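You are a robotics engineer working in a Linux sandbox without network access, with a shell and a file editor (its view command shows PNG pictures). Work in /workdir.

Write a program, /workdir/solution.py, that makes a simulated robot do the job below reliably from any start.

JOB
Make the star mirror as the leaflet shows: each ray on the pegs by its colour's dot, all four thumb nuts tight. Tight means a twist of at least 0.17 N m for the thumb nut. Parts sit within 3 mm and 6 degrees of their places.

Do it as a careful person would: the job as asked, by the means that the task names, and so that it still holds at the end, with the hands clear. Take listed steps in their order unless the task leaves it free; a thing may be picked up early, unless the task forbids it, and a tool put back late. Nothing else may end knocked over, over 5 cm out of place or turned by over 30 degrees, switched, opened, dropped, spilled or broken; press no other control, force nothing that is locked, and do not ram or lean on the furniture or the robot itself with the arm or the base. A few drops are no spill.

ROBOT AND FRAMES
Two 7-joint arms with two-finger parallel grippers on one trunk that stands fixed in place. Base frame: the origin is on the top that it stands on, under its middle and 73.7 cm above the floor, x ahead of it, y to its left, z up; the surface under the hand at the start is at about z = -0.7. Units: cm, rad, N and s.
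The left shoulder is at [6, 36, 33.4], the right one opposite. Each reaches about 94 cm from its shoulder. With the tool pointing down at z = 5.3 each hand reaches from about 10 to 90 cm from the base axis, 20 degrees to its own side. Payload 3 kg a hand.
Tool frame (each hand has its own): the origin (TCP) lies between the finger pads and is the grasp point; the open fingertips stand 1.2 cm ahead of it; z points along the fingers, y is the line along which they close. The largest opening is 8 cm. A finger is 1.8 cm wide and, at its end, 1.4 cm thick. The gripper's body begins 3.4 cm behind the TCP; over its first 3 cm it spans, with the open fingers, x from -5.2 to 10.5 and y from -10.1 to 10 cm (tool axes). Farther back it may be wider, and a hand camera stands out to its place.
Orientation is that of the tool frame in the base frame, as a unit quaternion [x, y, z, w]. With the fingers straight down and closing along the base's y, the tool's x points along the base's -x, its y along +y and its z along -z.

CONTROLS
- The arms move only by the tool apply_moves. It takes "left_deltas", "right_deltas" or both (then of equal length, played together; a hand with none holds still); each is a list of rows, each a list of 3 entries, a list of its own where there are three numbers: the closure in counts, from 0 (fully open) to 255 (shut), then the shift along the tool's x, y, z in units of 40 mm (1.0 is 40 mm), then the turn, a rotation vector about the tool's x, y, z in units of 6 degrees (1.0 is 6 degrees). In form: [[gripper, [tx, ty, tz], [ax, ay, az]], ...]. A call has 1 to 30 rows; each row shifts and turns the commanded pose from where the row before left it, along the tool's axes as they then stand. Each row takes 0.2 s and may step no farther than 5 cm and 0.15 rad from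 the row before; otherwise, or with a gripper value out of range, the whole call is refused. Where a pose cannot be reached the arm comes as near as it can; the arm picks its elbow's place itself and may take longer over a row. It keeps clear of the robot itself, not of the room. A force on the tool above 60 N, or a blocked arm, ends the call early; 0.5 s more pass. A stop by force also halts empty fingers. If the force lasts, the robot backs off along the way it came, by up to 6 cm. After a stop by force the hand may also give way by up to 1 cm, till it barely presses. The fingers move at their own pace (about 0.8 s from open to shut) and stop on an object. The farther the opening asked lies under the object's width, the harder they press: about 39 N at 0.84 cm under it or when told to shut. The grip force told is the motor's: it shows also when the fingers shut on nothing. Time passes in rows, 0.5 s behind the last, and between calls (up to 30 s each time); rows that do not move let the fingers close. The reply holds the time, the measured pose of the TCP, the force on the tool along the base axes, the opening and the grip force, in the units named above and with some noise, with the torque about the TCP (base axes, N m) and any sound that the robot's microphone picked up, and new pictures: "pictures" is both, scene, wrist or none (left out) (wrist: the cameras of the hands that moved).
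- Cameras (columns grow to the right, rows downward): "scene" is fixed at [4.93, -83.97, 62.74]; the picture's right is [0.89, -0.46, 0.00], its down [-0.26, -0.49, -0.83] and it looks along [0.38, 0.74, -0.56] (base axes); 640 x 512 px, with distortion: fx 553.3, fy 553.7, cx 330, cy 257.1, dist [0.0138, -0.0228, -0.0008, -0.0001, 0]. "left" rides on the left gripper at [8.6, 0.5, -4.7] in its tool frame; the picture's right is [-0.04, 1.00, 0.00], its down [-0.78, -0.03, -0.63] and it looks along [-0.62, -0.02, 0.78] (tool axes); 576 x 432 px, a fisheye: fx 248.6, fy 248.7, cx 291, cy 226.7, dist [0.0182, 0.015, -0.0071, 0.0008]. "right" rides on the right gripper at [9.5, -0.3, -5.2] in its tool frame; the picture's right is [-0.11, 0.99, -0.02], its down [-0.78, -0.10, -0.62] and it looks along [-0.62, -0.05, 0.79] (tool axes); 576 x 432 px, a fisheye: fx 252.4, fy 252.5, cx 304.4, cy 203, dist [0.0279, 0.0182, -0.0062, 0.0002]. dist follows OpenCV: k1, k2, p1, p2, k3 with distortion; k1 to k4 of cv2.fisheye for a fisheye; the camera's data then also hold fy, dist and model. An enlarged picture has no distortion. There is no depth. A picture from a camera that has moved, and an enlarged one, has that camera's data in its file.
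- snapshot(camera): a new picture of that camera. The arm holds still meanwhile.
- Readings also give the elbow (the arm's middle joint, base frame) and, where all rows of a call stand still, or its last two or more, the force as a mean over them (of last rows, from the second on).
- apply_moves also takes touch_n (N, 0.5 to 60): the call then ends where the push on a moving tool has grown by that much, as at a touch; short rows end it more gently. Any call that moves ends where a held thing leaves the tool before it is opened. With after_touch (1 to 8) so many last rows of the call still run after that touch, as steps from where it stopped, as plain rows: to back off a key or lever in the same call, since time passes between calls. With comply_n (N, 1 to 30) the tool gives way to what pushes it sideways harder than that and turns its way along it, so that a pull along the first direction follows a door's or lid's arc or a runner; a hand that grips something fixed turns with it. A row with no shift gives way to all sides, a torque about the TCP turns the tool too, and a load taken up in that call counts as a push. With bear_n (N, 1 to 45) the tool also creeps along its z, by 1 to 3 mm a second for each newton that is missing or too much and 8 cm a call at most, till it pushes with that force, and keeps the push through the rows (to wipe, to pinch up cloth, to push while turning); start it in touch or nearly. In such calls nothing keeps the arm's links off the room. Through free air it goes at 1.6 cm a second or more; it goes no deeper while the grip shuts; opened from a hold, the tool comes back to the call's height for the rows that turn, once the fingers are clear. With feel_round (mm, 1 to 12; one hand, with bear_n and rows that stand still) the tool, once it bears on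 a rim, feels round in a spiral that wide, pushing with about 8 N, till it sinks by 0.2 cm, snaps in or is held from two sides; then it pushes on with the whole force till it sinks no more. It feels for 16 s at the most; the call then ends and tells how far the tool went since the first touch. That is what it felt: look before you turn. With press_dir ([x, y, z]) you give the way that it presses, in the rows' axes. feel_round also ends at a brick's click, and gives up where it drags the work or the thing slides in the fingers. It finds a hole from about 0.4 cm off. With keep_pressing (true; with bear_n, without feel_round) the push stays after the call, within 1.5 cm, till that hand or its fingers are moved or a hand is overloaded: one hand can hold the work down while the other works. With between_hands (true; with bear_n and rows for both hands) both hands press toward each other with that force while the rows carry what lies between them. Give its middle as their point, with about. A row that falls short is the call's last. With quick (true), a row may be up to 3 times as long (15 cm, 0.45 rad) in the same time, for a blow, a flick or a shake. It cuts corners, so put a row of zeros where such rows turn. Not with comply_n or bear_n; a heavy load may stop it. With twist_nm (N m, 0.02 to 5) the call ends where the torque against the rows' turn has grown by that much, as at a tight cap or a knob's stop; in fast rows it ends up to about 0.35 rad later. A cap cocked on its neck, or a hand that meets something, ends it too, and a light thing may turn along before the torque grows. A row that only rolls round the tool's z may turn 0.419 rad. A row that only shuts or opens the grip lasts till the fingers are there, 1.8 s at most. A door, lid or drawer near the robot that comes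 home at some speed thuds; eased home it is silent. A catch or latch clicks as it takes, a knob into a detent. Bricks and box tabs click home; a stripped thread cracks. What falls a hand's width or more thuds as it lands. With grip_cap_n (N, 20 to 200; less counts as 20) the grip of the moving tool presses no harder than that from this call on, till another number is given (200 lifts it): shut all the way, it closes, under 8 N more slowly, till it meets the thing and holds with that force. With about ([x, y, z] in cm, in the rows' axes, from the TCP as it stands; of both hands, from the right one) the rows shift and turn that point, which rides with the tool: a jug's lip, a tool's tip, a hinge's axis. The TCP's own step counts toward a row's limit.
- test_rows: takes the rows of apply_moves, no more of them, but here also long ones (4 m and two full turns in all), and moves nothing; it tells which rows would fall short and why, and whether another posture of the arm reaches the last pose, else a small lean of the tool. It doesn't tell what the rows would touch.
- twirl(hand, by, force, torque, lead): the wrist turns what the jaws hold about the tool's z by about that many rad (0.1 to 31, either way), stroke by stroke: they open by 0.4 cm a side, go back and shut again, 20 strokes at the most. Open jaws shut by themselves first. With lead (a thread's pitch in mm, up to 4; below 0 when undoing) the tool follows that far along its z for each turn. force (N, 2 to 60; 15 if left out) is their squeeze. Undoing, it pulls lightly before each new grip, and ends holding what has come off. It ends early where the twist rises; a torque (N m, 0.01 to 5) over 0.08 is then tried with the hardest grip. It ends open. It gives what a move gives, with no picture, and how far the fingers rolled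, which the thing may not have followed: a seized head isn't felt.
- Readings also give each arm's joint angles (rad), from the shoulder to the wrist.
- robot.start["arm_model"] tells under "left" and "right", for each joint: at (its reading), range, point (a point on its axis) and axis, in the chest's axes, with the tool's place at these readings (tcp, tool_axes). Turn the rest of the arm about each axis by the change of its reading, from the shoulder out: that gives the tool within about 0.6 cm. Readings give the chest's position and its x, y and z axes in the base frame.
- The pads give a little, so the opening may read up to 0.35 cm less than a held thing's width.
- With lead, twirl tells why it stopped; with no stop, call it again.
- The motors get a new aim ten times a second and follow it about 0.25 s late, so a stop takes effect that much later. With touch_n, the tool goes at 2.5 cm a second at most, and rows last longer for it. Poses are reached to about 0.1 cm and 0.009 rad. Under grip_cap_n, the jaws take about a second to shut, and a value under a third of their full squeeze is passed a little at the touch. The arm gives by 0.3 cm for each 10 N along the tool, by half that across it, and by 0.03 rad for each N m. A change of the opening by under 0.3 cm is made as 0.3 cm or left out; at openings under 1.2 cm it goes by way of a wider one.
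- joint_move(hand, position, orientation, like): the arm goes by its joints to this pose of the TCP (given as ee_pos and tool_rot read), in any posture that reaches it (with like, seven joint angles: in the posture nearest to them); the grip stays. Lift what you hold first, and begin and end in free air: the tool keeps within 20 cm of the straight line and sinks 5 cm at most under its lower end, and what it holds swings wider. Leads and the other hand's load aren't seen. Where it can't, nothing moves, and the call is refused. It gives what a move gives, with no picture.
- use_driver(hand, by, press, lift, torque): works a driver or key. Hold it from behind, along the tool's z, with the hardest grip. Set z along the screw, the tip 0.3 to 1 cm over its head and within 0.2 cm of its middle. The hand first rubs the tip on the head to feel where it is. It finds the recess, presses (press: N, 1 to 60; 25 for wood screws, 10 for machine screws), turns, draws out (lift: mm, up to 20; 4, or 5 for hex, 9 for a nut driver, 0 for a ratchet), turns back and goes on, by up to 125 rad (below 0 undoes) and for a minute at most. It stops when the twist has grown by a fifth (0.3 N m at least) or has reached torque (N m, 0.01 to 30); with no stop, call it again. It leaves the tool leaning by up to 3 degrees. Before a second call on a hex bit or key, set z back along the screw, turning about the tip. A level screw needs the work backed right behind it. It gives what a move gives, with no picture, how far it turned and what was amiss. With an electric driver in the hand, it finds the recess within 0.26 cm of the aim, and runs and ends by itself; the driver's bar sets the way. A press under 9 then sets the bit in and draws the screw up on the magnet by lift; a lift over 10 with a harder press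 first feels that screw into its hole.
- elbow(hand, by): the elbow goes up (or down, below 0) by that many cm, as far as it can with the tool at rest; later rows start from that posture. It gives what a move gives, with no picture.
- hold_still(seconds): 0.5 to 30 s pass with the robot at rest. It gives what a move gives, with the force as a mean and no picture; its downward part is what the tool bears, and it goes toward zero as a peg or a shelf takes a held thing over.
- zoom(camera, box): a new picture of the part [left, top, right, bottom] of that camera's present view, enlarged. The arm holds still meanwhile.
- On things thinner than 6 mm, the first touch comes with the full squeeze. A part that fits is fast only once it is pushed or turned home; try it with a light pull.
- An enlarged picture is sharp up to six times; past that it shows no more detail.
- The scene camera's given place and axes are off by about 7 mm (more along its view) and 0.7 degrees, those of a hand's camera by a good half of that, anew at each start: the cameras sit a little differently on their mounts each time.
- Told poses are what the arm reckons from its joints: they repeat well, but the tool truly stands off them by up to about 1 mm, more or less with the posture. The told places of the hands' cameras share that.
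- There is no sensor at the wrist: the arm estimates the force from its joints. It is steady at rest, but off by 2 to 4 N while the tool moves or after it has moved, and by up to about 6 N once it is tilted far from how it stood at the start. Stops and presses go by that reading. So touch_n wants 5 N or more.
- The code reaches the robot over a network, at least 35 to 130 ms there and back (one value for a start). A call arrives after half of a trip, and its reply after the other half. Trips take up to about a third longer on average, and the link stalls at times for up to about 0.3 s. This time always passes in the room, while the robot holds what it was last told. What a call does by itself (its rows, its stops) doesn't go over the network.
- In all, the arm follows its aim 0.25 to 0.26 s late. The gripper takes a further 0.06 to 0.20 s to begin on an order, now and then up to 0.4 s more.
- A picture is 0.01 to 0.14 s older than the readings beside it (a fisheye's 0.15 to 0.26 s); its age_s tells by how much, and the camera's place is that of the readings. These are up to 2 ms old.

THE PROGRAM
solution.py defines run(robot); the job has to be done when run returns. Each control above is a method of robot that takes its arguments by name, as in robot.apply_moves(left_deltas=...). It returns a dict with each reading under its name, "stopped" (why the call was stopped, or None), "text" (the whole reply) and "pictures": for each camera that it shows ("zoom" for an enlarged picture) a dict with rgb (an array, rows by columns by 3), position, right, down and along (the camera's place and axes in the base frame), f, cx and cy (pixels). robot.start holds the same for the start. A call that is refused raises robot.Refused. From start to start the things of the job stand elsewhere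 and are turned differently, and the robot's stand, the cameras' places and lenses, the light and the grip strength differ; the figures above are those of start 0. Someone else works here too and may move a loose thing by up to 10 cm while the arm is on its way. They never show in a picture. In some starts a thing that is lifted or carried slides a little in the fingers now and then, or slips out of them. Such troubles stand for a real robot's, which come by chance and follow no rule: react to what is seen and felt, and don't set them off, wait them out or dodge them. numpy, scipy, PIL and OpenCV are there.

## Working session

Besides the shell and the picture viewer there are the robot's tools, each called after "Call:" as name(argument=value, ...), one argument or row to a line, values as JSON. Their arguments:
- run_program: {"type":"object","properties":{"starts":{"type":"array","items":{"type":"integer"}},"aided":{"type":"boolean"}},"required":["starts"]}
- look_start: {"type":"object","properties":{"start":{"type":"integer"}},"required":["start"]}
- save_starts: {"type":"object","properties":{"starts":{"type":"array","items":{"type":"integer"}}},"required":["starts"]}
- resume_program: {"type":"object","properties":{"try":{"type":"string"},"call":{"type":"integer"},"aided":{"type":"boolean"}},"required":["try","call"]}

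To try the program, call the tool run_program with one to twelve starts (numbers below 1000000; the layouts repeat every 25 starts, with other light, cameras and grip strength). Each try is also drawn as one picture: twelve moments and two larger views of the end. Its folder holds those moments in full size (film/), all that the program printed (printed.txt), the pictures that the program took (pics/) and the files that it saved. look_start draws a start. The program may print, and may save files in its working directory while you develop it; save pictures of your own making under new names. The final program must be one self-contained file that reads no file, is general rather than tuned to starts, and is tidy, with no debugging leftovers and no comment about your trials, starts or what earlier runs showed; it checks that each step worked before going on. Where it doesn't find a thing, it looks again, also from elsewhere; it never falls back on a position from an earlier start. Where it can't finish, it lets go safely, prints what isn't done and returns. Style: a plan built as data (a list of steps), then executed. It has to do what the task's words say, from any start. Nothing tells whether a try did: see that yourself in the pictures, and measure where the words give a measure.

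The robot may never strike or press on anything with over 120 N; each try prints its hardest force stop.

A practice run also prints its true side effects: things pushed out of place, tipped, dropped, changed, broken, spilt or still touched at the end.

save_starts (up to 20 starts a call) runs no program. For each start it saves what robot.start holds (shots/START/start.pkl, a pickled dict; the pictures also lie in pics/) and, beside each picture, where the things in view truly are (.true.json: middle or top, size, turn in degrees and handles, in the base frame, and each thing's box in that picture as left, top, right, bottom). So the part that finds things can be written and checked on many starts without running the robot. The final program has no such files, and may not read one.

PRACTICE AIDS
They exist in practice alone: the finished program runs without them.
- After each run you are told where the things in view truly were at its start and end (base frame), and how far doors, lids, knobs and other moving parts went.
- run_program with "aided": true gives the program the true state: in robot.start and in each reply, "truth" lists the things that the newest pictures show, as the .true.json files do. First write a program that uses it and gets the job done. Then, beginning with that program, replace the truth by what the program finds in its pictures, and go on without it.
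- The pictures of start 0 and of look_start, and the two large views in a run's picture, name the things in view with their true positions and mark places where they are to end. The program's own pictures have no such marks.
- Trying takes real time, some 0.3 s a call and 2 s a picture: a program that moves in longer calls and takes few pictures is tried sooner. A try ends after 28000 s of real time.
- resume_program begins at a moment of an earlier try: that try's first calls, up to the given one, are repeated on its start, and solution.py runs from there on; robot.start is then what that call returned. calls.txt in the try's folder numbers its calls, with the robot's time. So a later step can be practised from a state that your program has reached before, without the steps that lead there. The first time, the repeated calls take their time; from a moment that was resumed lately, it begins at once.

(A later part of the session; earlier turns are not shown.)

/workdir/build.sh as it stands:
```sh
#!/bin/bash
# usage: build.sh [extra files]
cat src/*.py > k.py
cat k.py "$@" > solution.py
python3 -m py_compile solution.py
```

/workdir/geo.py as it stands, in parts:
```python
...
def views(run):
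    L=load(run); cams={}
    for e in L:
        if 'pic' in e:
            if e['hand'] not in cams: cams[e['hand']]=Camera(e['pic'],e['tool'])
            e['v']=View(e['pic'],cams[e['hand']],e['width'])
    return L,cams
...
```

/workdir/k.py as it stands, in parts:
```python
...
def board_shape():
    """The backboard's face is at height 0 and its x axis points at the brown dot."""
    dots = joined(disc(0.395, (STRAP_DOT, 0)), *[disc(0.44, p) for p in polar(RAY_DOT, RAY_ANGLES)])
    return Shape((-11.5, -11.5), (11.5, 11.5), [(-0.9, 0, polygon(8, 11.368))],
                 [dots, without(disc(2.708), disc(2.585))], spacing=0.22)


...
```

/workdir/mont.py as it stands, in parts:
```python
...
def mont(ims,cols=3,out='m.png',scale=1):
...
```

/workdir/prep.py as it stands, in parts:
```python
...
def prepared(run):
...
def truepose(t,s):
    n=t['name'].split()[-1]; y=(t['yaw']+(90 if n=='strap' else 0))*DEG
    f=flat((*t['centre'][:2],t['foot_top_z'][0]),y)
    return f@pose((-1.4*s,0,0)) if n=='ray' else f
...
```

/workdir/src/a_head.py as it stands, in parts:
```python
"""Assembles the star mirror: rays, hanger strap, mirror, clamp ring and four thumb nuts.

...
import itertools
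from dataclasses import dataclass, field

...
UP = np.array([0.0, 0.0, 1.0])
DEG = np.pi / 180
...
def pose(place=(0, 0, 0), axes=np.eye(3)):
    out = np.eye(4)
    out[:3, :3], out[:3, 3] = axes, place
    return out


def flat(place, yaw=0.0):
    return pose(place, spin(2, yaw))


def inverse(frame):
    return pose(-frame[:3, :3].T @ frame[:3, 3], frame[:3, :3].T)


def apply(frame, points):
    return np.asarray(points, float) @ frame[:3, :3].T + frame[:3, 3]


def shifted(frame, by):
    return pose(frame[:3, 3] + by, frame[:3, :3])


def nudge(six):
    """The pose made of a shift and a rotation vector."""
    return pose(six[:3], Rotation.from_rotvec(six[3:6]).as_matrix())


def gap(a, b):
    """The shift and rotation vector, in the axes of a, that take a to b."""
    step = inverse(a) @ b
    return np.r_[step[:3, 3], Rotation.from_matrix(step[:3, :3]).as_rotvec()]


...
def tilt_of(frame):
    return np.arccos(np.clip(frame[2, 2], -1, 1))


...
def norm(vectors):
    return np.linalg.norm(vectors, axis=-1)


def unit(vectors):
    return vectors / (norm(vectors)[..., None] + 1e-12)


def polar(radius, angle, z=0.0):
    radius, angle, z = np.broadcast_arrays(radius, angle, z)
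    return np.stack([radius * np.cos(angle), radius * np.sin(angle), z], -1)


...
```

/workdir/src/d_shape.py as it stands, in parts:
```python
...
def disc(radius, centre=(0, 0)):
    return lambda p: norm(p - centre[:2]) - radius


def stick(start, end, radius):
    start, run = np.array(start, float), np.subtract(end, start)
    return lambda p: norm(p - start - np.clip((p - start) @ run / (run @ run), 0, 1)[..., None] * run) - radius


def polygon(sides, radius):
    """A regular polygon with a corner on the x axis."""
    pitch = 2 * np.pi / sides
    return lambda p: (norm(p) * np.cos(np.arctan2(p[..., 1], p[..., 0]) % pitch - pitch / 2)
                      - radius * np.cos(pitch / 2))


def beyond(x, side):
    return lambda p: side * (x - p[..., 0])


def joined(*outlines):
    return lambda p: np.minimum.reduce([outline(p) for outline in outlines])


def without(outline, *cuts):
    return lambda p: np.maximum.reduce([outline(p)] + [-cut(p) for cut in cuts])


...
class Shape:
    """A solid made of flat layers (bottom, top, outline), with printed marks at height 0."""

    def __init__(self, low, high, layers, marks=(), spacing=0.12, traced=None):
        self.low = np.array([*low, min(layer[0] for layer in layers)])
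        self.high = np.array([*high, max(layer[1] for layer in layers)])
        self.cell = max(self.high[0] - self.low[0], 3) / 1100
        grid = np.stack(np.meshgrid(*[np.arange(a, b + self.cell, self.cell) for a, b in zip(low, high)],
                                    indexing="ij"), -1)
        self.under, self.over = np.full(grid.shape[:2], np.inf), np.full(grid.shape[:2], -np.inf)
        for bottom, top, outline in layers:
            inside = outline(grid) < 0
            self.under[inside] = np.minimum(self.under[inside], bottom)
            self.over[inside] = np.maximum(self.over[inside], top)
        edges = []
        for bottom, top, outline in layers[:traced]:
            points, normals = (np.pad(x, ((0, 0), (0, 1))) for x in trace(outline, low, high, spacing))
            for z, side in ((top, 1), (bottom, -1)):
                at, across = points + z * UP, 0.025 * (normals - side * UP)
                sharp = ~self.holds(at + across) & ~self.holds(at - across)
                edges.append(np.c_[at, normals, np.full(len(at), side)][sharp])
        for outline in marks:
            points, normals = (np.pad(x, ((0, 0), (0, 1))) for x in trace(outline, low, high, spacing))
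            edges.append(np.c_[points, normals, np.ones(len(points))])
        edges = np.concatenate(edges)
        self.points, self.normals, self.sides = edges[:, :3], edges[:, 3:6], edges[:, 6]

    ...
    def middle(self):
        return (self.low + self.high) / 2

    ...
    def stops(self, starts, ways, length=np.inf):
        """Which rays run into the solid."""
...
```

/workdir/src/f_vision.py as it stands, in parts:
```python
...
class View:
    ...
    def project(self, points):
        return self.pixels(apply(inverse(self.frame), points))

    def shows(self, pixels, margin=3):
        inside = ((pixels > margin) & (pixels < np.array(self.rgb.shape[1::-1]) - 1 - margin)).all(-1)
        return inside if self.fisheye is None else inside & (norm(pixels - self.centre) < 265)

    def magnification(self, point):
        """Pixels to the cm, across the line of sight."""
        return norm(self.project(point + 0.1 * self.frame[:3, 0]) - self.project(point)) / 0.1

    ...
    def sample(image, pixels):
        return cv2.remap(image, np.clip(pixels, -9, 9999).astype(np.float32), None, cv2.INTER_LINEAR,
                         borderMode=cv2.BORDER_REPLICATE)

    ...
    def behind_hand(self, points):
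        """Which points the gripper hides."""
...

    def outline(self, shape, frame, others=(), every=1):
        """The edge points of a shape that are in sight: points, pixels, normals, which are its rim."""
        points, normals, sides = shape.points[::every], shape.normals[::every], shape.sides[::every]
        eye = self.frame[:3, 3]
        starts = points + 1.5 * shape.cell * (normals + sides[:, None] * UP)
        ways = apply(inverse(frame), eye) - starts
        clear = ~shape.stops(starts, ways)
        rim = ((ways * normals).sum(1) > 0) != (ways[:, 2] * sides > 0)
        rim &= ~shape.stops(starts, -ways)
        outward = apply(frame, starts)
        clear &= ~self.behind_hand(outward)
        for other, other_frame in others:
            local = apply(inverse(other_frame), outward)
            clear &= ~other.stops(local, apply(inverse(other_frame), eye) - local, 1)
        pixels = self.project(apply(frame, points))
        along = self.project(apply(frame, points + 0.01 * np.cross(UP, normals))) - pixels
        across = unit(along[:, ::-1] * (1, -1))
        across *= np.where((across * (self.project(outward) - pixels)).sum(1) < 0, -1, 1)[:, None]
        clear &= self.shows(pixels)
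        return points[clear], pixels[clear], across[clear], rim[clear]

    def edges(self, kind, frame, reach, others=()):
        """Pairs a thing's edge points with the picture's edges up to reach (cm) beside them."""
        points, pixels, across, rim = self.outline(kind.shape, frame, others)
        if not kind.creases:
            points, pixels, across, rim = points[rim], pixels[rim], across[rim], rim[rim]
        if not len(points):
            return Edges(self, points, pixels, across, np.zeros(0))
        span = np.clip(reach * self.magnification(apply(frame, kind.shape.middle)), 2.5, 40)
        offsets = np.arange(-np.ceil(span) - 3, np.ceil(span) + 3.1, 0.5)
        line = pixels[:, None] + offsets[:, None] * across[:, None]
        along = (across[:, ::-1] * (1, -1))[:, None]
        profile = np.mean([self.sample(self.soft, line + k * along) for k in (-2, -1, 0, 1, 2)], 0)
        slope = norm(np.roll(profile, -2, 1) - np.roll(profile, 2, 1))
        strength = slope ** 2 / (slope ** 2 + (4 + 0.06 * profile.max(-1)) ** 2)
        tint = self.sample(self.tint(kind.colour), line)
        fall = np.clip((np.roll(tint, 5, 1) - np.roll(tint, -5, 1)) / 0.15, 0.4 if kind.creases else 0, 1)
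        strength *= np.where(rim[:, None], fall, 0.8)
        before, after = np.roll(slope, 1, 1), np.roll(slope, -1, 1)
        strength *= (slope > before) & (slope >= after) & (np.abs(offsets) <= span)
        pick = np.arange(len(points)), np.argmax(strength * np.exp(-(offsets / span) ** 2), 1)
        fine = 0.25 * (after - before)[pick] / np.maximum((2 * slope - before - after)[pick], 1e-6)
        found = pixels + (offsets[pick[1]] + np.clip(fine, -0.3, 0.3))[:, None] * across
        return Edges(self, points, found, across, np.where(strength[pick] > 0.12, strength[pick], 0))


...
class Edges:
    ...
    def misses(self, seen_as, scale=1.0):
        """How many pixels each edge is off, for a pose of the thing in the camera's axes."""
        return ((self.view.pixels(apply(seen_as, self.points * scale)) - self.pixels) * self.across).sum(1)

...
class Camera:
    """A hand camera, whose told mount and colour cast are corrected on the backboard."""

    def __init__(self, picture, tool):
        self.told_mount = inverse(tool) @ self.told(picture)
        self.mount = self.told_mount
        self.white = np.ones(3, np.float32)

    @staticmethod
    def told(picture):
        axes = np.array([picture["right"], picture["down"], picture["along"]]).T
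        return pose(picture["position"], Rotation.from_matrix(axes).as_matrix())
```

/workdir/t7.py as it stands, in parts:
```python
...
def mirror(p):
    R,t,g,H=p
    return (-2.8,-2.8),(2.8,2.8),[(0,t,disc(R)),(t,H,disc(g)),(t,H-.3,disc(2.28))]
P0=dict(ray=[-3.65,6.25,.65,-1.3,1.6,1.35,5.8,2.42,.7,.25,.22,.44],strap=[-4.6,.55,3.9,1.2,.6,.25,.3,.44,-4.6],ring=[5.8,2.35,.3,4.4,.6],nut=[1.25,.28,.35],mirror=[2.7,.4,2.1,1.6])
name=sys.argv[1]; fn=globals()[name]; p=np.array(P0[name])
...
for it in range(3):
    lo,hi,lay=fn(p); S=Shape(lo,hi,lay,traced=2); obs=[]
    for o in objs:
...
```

View /workdir/m.png

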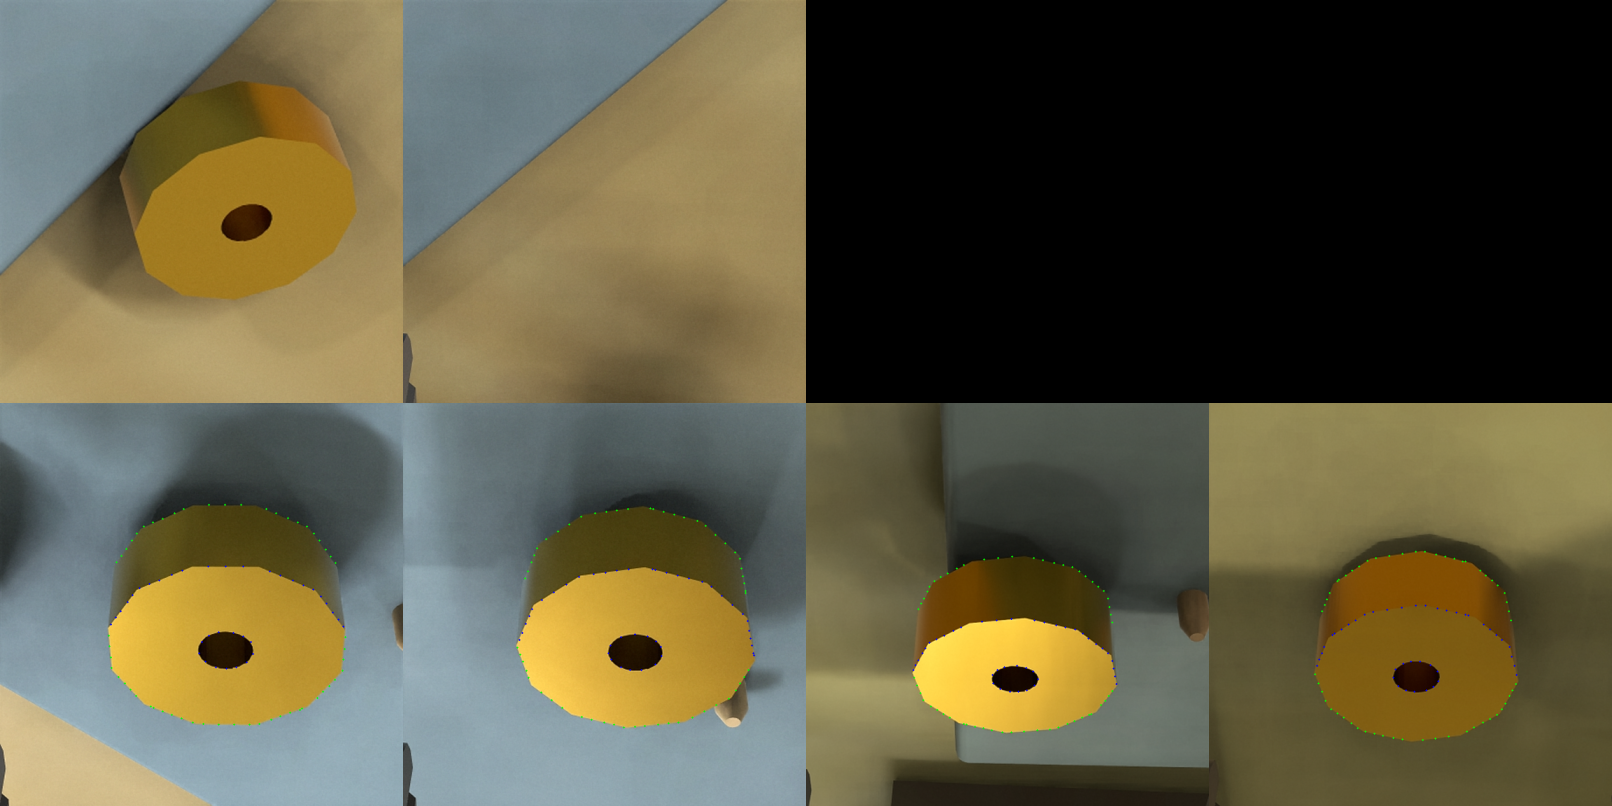

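```bash
cd /workdir && cat > src/e_kit.py <<'E'
# ---------------------------------------------------------------- the kit
# Nominal sizes; the kit's true scale is measured on the backboard.

STUD_CIRCLE, STUD_HEIGHT, PEG_HEIGHT = 4.4, 2.1, 0.9
RAY_SEAT, STRAP_PEG, RAY_DOT, STRAP_DOT = 7.4, 9.0, 9.5, 10.2
PLY, RING_HEIGHT, MIRROR_HEIGHT, NUT_HEIGHT, BOARD_HEIGHT, MAT_HEIGHT = 0.38, 0.6, 1.6, 1.3, 0.9, 0.9
RAY_ANGLES = (np.arange(8) + 0.5) * np.pi / 4
STUD_ANGLES = np.arange(4) * np.pi / 2


def board_shape():
    """The backboard's face is at height 0 and its x axis points at the brown dot."""
    dots = joined(disc(0.395, (STRAP_DOT, 0)), *[disc(0.44, p) for p in polar(RAY_DOT, RAY_ANGLES)])
    return Shape((-11.5, -11.5), (11.5, 11.5), [(-BOARD_HEIGHT, 0, polygon(8, 11.368))],
                 [dots, without(disc(2.708), disc(2.585))], spacing=0.22)


def ray_shape():
    """The origin is between the two holes and the fork points along x."""
    stem = stick((-3.84, 0), (6.15, 0), 0.666)
    fork = joined(*[stick((1.3, 0), (5.59, y), 0.666) for y in (-2.468, 2.468)])
    return Shape((-4.6, -3.25), (6.9, 3.25),
                 [(0, PLY / 2, without(stem, disc(0.25, (-0.8, 0)), disc(0.25, (0.8, 0)))),
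                  (PLY / 2, PLY, joined(without(stem, beyond(-1.45, 1)), without(fork, beyond(1.45, -1))))])


def strap_shape():
    """The origin is at the middle hole and the eye points along x."""
    body = joined(stick((-4.646, 0), (3.9, 0), 0.554), disc(1.2, (3.9, 0)))
    return Shape((-5.3, -1.3), (5.2, 1.3),
                 [(0, PLY, without(body, disc(0.595, (3.9, 0)), disc(0.25), disc(0.295, (-4.6, 0))))])


def ring_shape():
    holes = [disc(0.3, p) for p in polar(STUD_CIRCLE, STUD_ANGLES)]
    return Shape((-5.9, -5.9), (5.9, 5.9), [(0, RING_HEIGHT, without(disc(5.8), disc(2.395), *holes))])


def mirror_shape():
    return Shape((-2.8, -2.8), (2.8, 2.8),
                 [(0, PLY, disc(2.69)), (PLY, MIRROR_HEIGHT, disc(2.1)), (PLY, 1.3, disc(2.3))], traced=2)


def nut_shape():
    return Shape((-1.3, -1.3), (1.3, 1.3),
                 [(0.4, NUT_HEIGHT, without(polygon(12, 1.252), disc(0.281))), (0, 0.45, disc(0.6))],
                 spacing=0.07, traced=1)


@dataclass(eq=False)
class Kind:
    name: str
    colour: str
    shape: Shape
    folds: int              # how many times it looks the same in a full turn
    count: int = 1
    glossy: bool = False    # its colour in a picture cannot be relied on

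    def scaled(self, by):
        return replace(self, shape=self.shape.scaled(by))


def make_kit():
    ray = ray_shape()
    kinds = [Kind("backboard", "white", board_shape(), 8),
             Kind("pink ray", "pink", ray, 1, 4),
             Kind("teal ray", "teal", ray, 1, 4),
             Kind("hanger strap", "brown", strap_shape(), 1),
             Kind("mirror", "yellow", mirror_shape(), 24, glossy=True),
             Kind("clamp ring", "yellow", ring_shape(), 4),
             Kind("thumb nut", "yellow", nut_shape(), 12, 4, glossy=True)]
    return {kind.name: kind for kind in kinds}


E
sed -i 's/from dataclasses import dataclass, field/from dataclasses import dataclass, field, replace/' src/a_head.py
python3 - <<'E'
p='src/f_vision.py'; s=open(p).read()
s=s.replace('''        if not kind.creases:
            points, pixels, across, rim = points[rim], pixels[rim], across[rim], rim[rim]
''','')
s=s.replace("0.4 if kind.creases else 0, 1)","0.7 if kind.glossy else 0.3, 1)")
open(p,'w').write(s)
E
cat > src/g_find.py <<'E'
# ---------------------------------------------------------------- finding things

LYING = np.array([2, 2, 0.3, 0.02, 0.02, 0.5])      # how far a pose may be off: shifts and turns
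LOOSE = np.array([2, 2, 1.0, 0.3, 0.3, 0.5])


class Chart:
    """A view redrawn as a flat map of a plane, for matching outlines at every place at once."""

    def __init__(self, view, plane, half, cell):
        self.view, self.plane, self.cell = view, plane, cell
        self.half = np.ceil(np.broadcast_to(half, 2) / cell).astype(int)
        x, y = np.meshgrid(*[np.arange(-n, n + 1) * cell for n in self.half])
        self.points = apply(plane, np.stack([x, y, 0 * x], -1))
        self.pixels = view.project(self.points)
        self.open = view.shows(self.pixels) & ~view.behind_hand(self.points)
        self.blur = max(0.4 * cell * view.magnification(plane[:3, 3]), 0.3)
        rgb = self.draw(view.soft)
        gx, gy = (cv2.Sobel(rgb, -1, *order) / 4 for order in ((1, 0), (0, 1)))
        energy = (gx * gx + gy * gy).sum(-1)
        strength = self.open / (energy + (4 + 0.08 * rgb.max(-1)) ** 2)
        field = np.stack([(gx * gx - gy * gy).sum(-1), 2 * (gx * gy).sum(-1)], -1) * strength[..., None]
        self.field = cv2.GaussianBlur(field.astype(np.float32), (0, 0), 0.6)

    def draw(self, image):
        return self.view.sample(cv2.GaussianBlur(image, (0, 0), self.blur), self.pixels)

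    def sweep(self, image, spots, values):
        """Sums values times the image at spots (cm), for every shift of the spots."""
        spots = np.rint(spots / self.cell).astype(int)
        size = np.abs(spots).max(0)
        stamp = np.zeros((*(2 * size[::-1] + 1), values.shape[1]), np.float32)
        np.add.at(stamp, tuple((spots + size).T[::-1]), values)
        return sum(cv2.filter2D(image[..., k], -1, stamp[..., k], borderType=cv2.BORDER_CONSTANT)
                   for k in range(values.shape[1])) / len(spots)

    def matches(self, kind, frames, count, allowed=None):
        """The best places for a thing turned like one of the frames: (score, frame) pairs."""
        shape, eye = kind.shape, apply(inverse(self.plane), self.view.frame[:3, 3])
        face = shape.face()
        tint = np.minimum(self.draw(self.view.tint(kind.colour)) / 0.35, 1)[..., None] * self.open[..., None]
        found = []
        for frame in frames:
            def onto(points):
                points = apply(inverse(self.plane) @ frame, points)
                return (points - points[:, 2:] * (eye - points) / (eye - points)[:, 2:])[:, :2]

            points, normals = shape.facing(apply(inverse(frame), self.view.frame[:3, 3]))[:2]
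            spots = onto(points)
            x, y = unit(onto(points + 0.01 * np.cross(UP, normals)) - spots).T
            score = self.sweep(self.field, spots, np.c_[y * y - x * x, -2 * x * y])
            if not kind.glossy:
                score *= self.sweep(tint, onto(face), np.ones((len(face), 1)))
            peaks = (score > 0.1) & (score == cv2.dilate(score, np.ones((7, 7))))
            for place, value in zip(self.points[peaks], score[peaks]):
                found.append((value, place, frame))
        found = sorted((f for f in found if allowed is None or allowed(f[1])), key=lambda f: -f[0])
        return [(value, shifted(frame, place - self.plane[:3, 3])) for value, place, frame in found[:count]]


@dataclass
class Sighting:
    frame: np.ndarray
    score: float            # the share of its outline in sight that the picture confirms


def fit(kind, frame, views, spread, reaches=(0.3, 0.15, 0.07), others=()):
    """Moves a thing's outline onto the edges in the views."""
    pivot = pose(kind.shape.middle)
    start, six = frame @ pivot, np.zeros(6)
    eyes = [inverse(view.frame) @ start for view in views]
    sizes = [view.magnification(start[:3, 3]) for view in views]
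    for reach in reaches:
        edges = [view.edges(kind, frame, reach, others) for view in views]

        def costs(six):
            moved = nudge(six) @ inverse(pivot)
            return np.concatenate([e.costs(eye @ moved, max(0.7, 0.35 * reach * size))
                                   for e, eye, size in zip(edges, eyes, sizes)] + [six / spread])

        six = least_squares(costs, six, method="lm", xtol=1e-3, max_nfev=50).x
        frame = start @ nudge(six) @ inverse(pivot)
    agree = np.concatenate([np.sqrt(e.weights) * (np.abs(e.misses(inverse(e.view.frame) @ frame)) < 0.7 + 0.015 * size)
                            for e, size in zip(edges, sizes)])
    return Sighting(frame, agree.sum() / max(len(agree), 0.15 * len(kind.shape.points)))


def colour_share(kind, frame, view, others=()):
    """How much of a thing's face shows its colour."""
    points = apply(frame, kind.shape.face())
    pixels = view.project(points)
    pixels = pixels[view.shows(pixels) & ~view.hides(points, others)]
    return (view.sample(view.tint(kind.colour), pixels[None]) > 0.2).mean() if len(pixels) else 0


def attitudes(kind, frame, yaw_range, tilts=()):
    """The frame turned about the middle of the thing's top, in even steps."""
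    top = pose((*kind.shape.middle[:2], kind.shape.high[2]))
    step = min(0.45 / kind.shape.radius, 0.17 if kind.folds < 20 else 1)
    steps = round(min(yaw_range, np.pi / kind.folds) / step) if kind.folds < 20 else 0
    leans = [np.zeros(3)] + [polar(tilt, way) for tilt in tilts for way in np.arange(8) * np.pi / 4]
    return [frame @ top @ nudge(np.r_[0, 0, 0, lean]) @ flat((0, 0, 0), k * step) @ inverse(top)
            for lean in leans for k in range(-steps, steps + 1)]


def top_plane(kind, frame):
    return pose(apply(frame, (*kind.shape.middle[:2], kind.shape.high[2])))


def locate(kind, frame, view, within, yaw_range, spread=LOOSE, tilts=(), others=()):
    """Finds a thing that is within some cm and rad of a pose."""
    cell = max(0.02 + 0.018 * kind.shape.radius, 1 / view.magnification(frame[:3, 3]))
    plane = top_plane(kind, frame)
    chart = Chart(view, plane, within + 1.3 * kind.shape.radius + kind.shape.high[2], cell)
    matches = chart.matches(kind, attitudes(kind, frame, yaw_range, tilts), 4,
                            lambda place: norm(place - plane[:3, 3]) < within)
    best = Sighting(frame, 0)
    for _, start in matches:
        sighting = fit(kind, start, [view], spread, (4 * cell, 2.5 * cell, 1.5 * cell, cell, 0.6 * cell), others)
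        if not kind.glossy:
            sighting.score *= min(1, colour_share(kind, sighting.frame, view, others) / 0.7)
        best = max(best, sighting, key=lambda s: s.score)
        if best.score > 0.85:
            break
    return best


E
python3 - <<'E'
p='src/f_vision.py'; s=open(p).read()
a=s.index('    def outline('); b=s.index('    def edges(')
s=s[:a]+'''    def hides(self, points, others):
        """Which points the gripper or other things, given as (shape, frame) pairs, hide."""
        hidden = self.behind_hand(points)
        for shape, frame in others:
            starts = apply(inverse(frame), points)
            hidden |= shape.stops(starts, apply(inverse(frame), self.frame[:3, 3]) - starts, 1)
        return hidden

    def outline(self, shape, frame, others=()):
        """The edge points of a shape that are in sight: points, pixels, normals, which are its rim."""
        points, normals, beside, rim = shape.facing(apply(inverse(frame), self.frame[:3, 3]))
        pixels, beside = self.project(apply(frame, points)), apply(frame, beside)
        along = self.project(apply(frame, points + 0.01 * np.cross(UP, normals))) - pixels
        across = unit(along[:, ::-1] * (1, -1))
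        across *= np.where((across * (self.project(beside) - pixels)).sum(1) < 0, -1, 1)[:, None]
        clear = self.shows(pixels) & ~self.hides(beside, others)
        return points[clear], pixels[clear], across[clear], rim[clear]

'''+s[b:]
open(p,'w').write(s)
p='src/d_shape.py'; s=open(p).read()
s=s.rstrip()+'''

    def face(self):
        """Points spread over the upper side."""
        i, j = (60 * k for k in np.nonzero(self.over[::60, ::60] > -np.inf))
        return np.c_[self.low[0] + i * self.cell, self.low[1] + j * self.cell, self.over[i, j] + 0.01]

    def facing(self, eye):
        """The edge points that an eye sees: points, normals, points just outside, which are the rim."""
        beside = self.points + 1.5 * self.cell * (self.normals + self.sides[:, None] * UP)
        ways = eye - beside
        clear = ~self.stops(beside, ways)
        rim = ((ways * self.normals).sum(1) > 0) != (ways[:, 2] * self.sides > 0)
        rim &= ~self.stops(beside, -ways)
        return self.points[clear], self.normals[clear], beside[clear], rim[clear]


'''
open(p,'w').write(s)
E
./build.sh; cat > t8.py <<'E'
from prep import *
import sys
KIT=make_kit(); rng=np.random.default_rng(0); bad=[]
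def kindof(t,v,f,s):
    n=t['name'].split()[-1]
    if n=='ray': return max((KIT[c+' ray'].scaled(s) for c in('pink','teal')),key=lambda k:colour_share(k,f,v))
    return [k for k in KIT.values() if k.name.endswith(n)][0].scaled(s)
if __name__=='__main__':
  out={}
  for run in RUNS:
    L,cams,B,s=prepared(run)
    for tag in sys.argv[1:]:
        es=[e for e in L if e['tag']==tag]
        for a,b in zip(es[::2],es[1::2]):
            f=truepose(a['true'],s); K=kindof(a['true'],a['v'],f,s)
            g=shifted(f,unit(a['v'].frame[:3,3]-f[:3,3])*rng.uniform(-.6,.6))@flat((*rng.uniform(-.6,.6,2),0),rng.uniform(-.1,.1))
            t=time.time(); r=locate(K,g,a['v'],1.5,np.pi if tag!='ray' else .2,tilts=(.3,) if K.glossy else ()); t=time.time()-t
            r2=locate(K,r.frame,b['v'],.5,0)
            d=gap(r.frame,r2.frame)
            out.setdefault(tag,[]).append([r.score,r2.score,*d[:3],*d[3:]/DEG,r2.frame[2,3]-f[2,3],tilt_of(r2.frame)/DEG-a['true']['tilt'],t])
            if min(r.score,r2.score)<.7: print(run,tag,np.array(out[tag][-1]),a['true']['tilt']); bad+=[draw(a['v'],K.shape,r.frame,z=1),draw(b['v'],K.shape,r2.frame,z=1)]
  for k,o in out.items(): print(k,len(o)); print(np.percentile(o,(0,10,50,90,100),axis=0))
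  if bad: mont(bad[:12],4,scale=.7)
E
python3 t8.py ray strap ring nut mirror
```

```text
runs/009_start10 nut [ 0.894  0.     0.     0.     0.     0.     0.     0.     0.462 -0.182  0.29 ] 18
runs/010_start25 mirror [0.772 0.695 0.035 0.033 0.044 0.211 1.278 0.543 0.052 1.045 0.3  ] 0
runs/010_start28 mirror [ 0.403  0.728 -0.401 -0.115 -0.613  2.632  4.753  7.057  0.173  1.538  0.306] 0
runs/010_start36 mirror [ 0.812  0.599 -0.052 -0.187  0.06  -0.43   0.249  8.007  0.901  0.756  0.3  ] 15
runs/010_start4 mirror [ 0.695  0.866  0.087 -0.018 -0.226  0.01   0.376  0.392  0.049  0.437  0.311] 0
ray 40
[[ 0.814  0.83  -0.037 -0.084 -0.036 -0.249 -0.129 -0.04  -0.061  0.03   0.089]
 [ 0.821  0.844 -0.024 -0.03  -0.023 -0.175 -0.069 -0.034 -0.043  0.073  0.097]
 [ 0.847  0.886 -0.004  0.     0.005 -0.012 -0.017 -0.005 -0.009  0.161  0.259]
 [ 0.883  0.918  0.021  0.017  0.028  0.182  0.086  0.019  0.04   0.294  0.296]
 [ 0.914  0.925  0.042  0.064  0.045  0.206  0.127  0.034  0.085  0.403  0.323]]
strap 10
[[ 0.892  0.874 -0.029 -0.038 -0.02  -0.153  0.002 -0.03  -0.049  0.022  0.392]
 [ 0.897  0.89  -0.02  -0.024 -0.015 -0.152  0.004 -0.021 -0.044  0.104  0.397]
 [ 0.904  0.903  0.001  0.001  0.007 -0.008  0.017 -0.008  0.01   0.203  0.426]
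 [ 0.929  0.926  0.015  0.01   0.028  0.055  0.054 -0.     0.067  0.4    0.447]
 [ 0.931  0.927  0.025  0.015  0.04   0.109  0.057  0.005  0.07   0.422  0.467]]
ring 10
[[ 0.901  0.909 -0.034 -0.019 -0.022 -0.012 -0.045 -0.023 -0.071  0.05   0.209]
 [ 0.907  0.91  -0.024 -0.006 -0.01  -0.009 -0.038 -0.019 -0.061  0.057  0.21 ]
 [ 0.917  0.919 -0.004  0.012 -0.002  0.006  0.004  0.007 -0.009  0.085  0.22 ]
 [ 0.924  0.925  0.013  0.023  0.03   0.028  0.05   0.028  0.017  0.137  0.237]
 [ 0.927  0.925  0.018  0.04   0.032  0.042  0.078  0.03   0.038  0.153  0.237]]
nut 38
[[ 0.821  0.    -0.032 -0.046 -0.051 -0.149 -0.055 -0.042 -0.022 -0.182  0.253]
 [ 0.854  0.874 -0.017 -0.029 -0.037 -0.048 -0.041 -0.033  0.005  0.057  0.256]
 [ 0.895  0.906  0.004  0.002 -0.009  0.002  0.008  0.006  0.032  0.111  0.269]
 [ 0.915  0.932  0.022  0.015  0.02   0.058  0.058  0.051  0.06   0.149  0.289]
 [ 0.928  0.939  0.045  0.047  0.03   0.086  0.088  0.1    0.462  0.175  0.361]]
mirror 10
[[ 0.403  0.599 -0.401 -0.187 -0.613 -0.43  -2.351  0.    -0.031  0.089  0.106]
 [ 0.666  0.686 -0.087 -0.122 -0.264 -0.19  -0.339  0.353  0.019  0.317  0.107]
 [ 0.813  0.793  0.013 -0.006  0.002  0.03   0.174  2.46   0.05   0.449  0.3  ]
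 [ 0.873  0.868  0.074  0.035  0.064  1.28   1.625  8.436  0.908  1.095  0.315]
 [ 0.884  0.883  0.087  0.046  0.094  2.632  4.753 12.297  0.971  1.538  0.315]]
```

View /workdir/m.png

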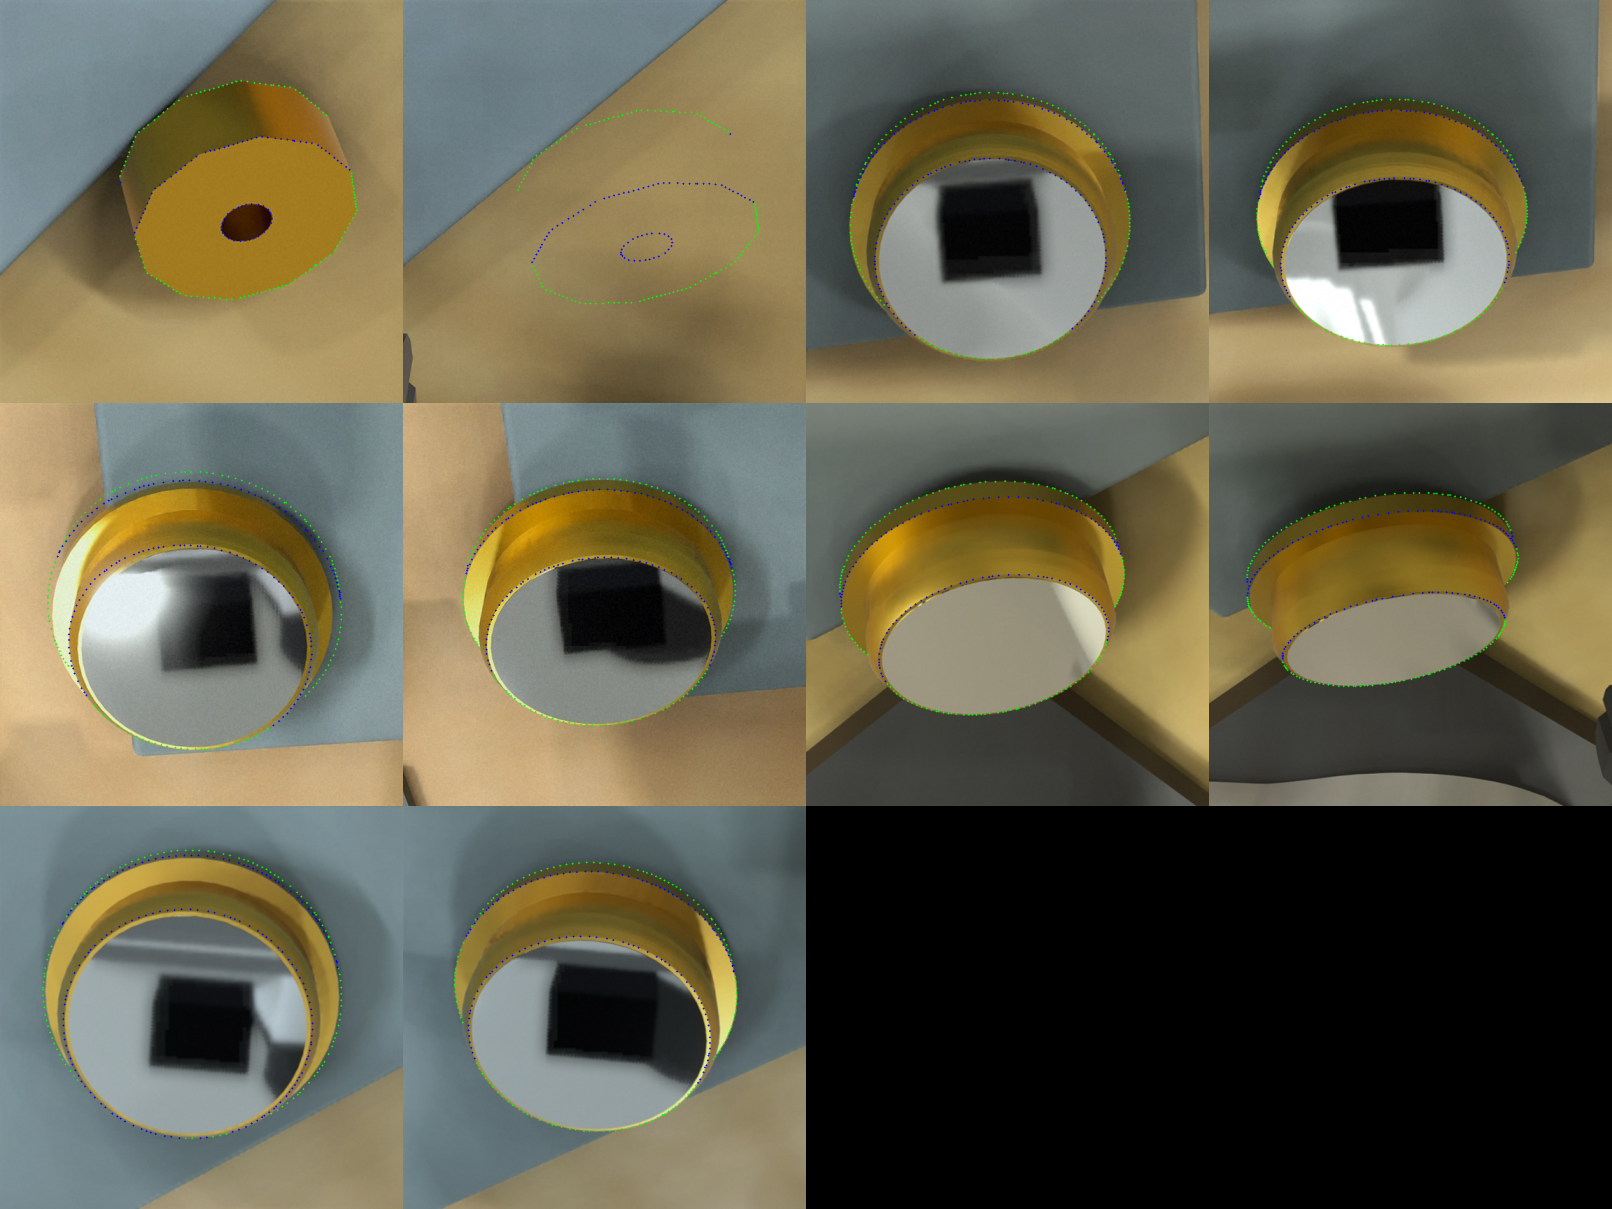

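```bash
cd /workdir && sed -i 's/(t,H-.3,disc(2.28))\]/(t,H-.3,disc(2.28)),(t,H-.01,disc(2.09))]/; s/mirror=\[2.7,.4,2.1,1.6\]/mirror=[2.7,.38,2.0,1.6]/' t7.py && python3 - <<'E'
p='src/d_shape.py'; s=open(p).read()
s=s.replace("with printed marks at height 0.","with marks (outlines) on its top.")
s=s.replace("edges.append(np.c_[points, normals, np.ones(len(points))])","edges.append(np.c_[points + self.high[2] * UP, normals, np.ones(len(points))])")
open(p,'w').write(s)
p='src/e_kit.py'; s=open(p).read()
s=s.replace("[(0, PLY, disc(2.69)), (PLY, MIRROR_HEIGHT, disc(2.1)), (PLY, 1.3, disc(2.3))], traced=2)","[(0, PLY, disc(2.7)), (PLY, MIRROR_HEIGHT, disc(2.1)), (PLY, 1.3, disc(2.3))], [disc(2.0)], traced=1)")
open(p,'w').write(s)
p='t7.py'; s=open(p).read()
s=s.replace("S=Shape(lo,hi,lay,traced=2)","S=Shape(lo,hi,lay,[lay[1][2]],traced=1)")
open(p,'w').write(s)
E
./build.sh; python3 t7.py mirror; python3 t8.py mirror
```

```text
[2.694 0.38  2.04  1.615] 0.007925881837810511
[2.693 0.38  2.043 1.628] 0.0080684211990536
0.65 0.78 0.72 0.73 0.74 0.65 0.7 [2.693 0.381 2.044 1.63 ] 0.007827294637089866
runs/009_start5 mirror [ 0.253  0.406 -0.492 -0.002 -0.359 -0.325  4.011 -3.107  1.002  9.693  0.29 ] 0
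runs/010_start25 mirror [ 0.453  0.716 -0.11  -0.21  -0.508 -0.007 -0.149  0.559  0.048  1.796  0.295] 0
runs/010_start26 mirror [ 0.284  0.068 -0.318 -0.351  0.648  5.514 -5.589 -2.205  1.563 22.882  0.289] 0
runs/010_start28 mirror [ 0.401  0.724 -0.558 -0.242 -0.827  2.87   8.15  22.311  0.176  2.268  0.3  ] 0
runs/010_start36 mirror [ 0.671  0.715  0.033 -0.05  -0.02  -0.463  0.094 -2.71   0.798 -0.318  0.32 ] 15
runs/010_start4 mirror [ 0.326  0.686  0.487 -0.255 -0.66  -9.969 -8.145 24.006  0.146  2.109  0.283] 0
runs/010_start7 mirror [ 0.319  0.381  0.169 -0.045 -0.471 -0.589  2.449  2.992  0.422  8.957  0.279] 0
runs/010_start9 mirror [ 0.25   0.598  0.345  0.495 -0.997  1.995 -5.111 15.834  0.036  3.691  0.264] 0
mirror 10
[[ 0.25   0.068 -0.558 -0.351 -0.997 -9.969 -8.145 -3.107  0.036 -0.672  0.264]
 [ 0.252  0.349 -0.499 -0.264 -0.844 -1.527 -5.844 -2.75   0.047 -0.354  0.277]
 [ 0.363  0.7   -0.036 -0.047 -0.415 -0.052 -0.048  1.826  0.545  2.188  0.293]
 [ 0.73   0.747  0.359  0.084  0.099  3.134  4.425 22.481  1.058 11.011  0.324]
 [ 0.735  0.777  0.487  0.495  0.648  5.514  8.15  24.006  1.563 22.882  0.346]]
```

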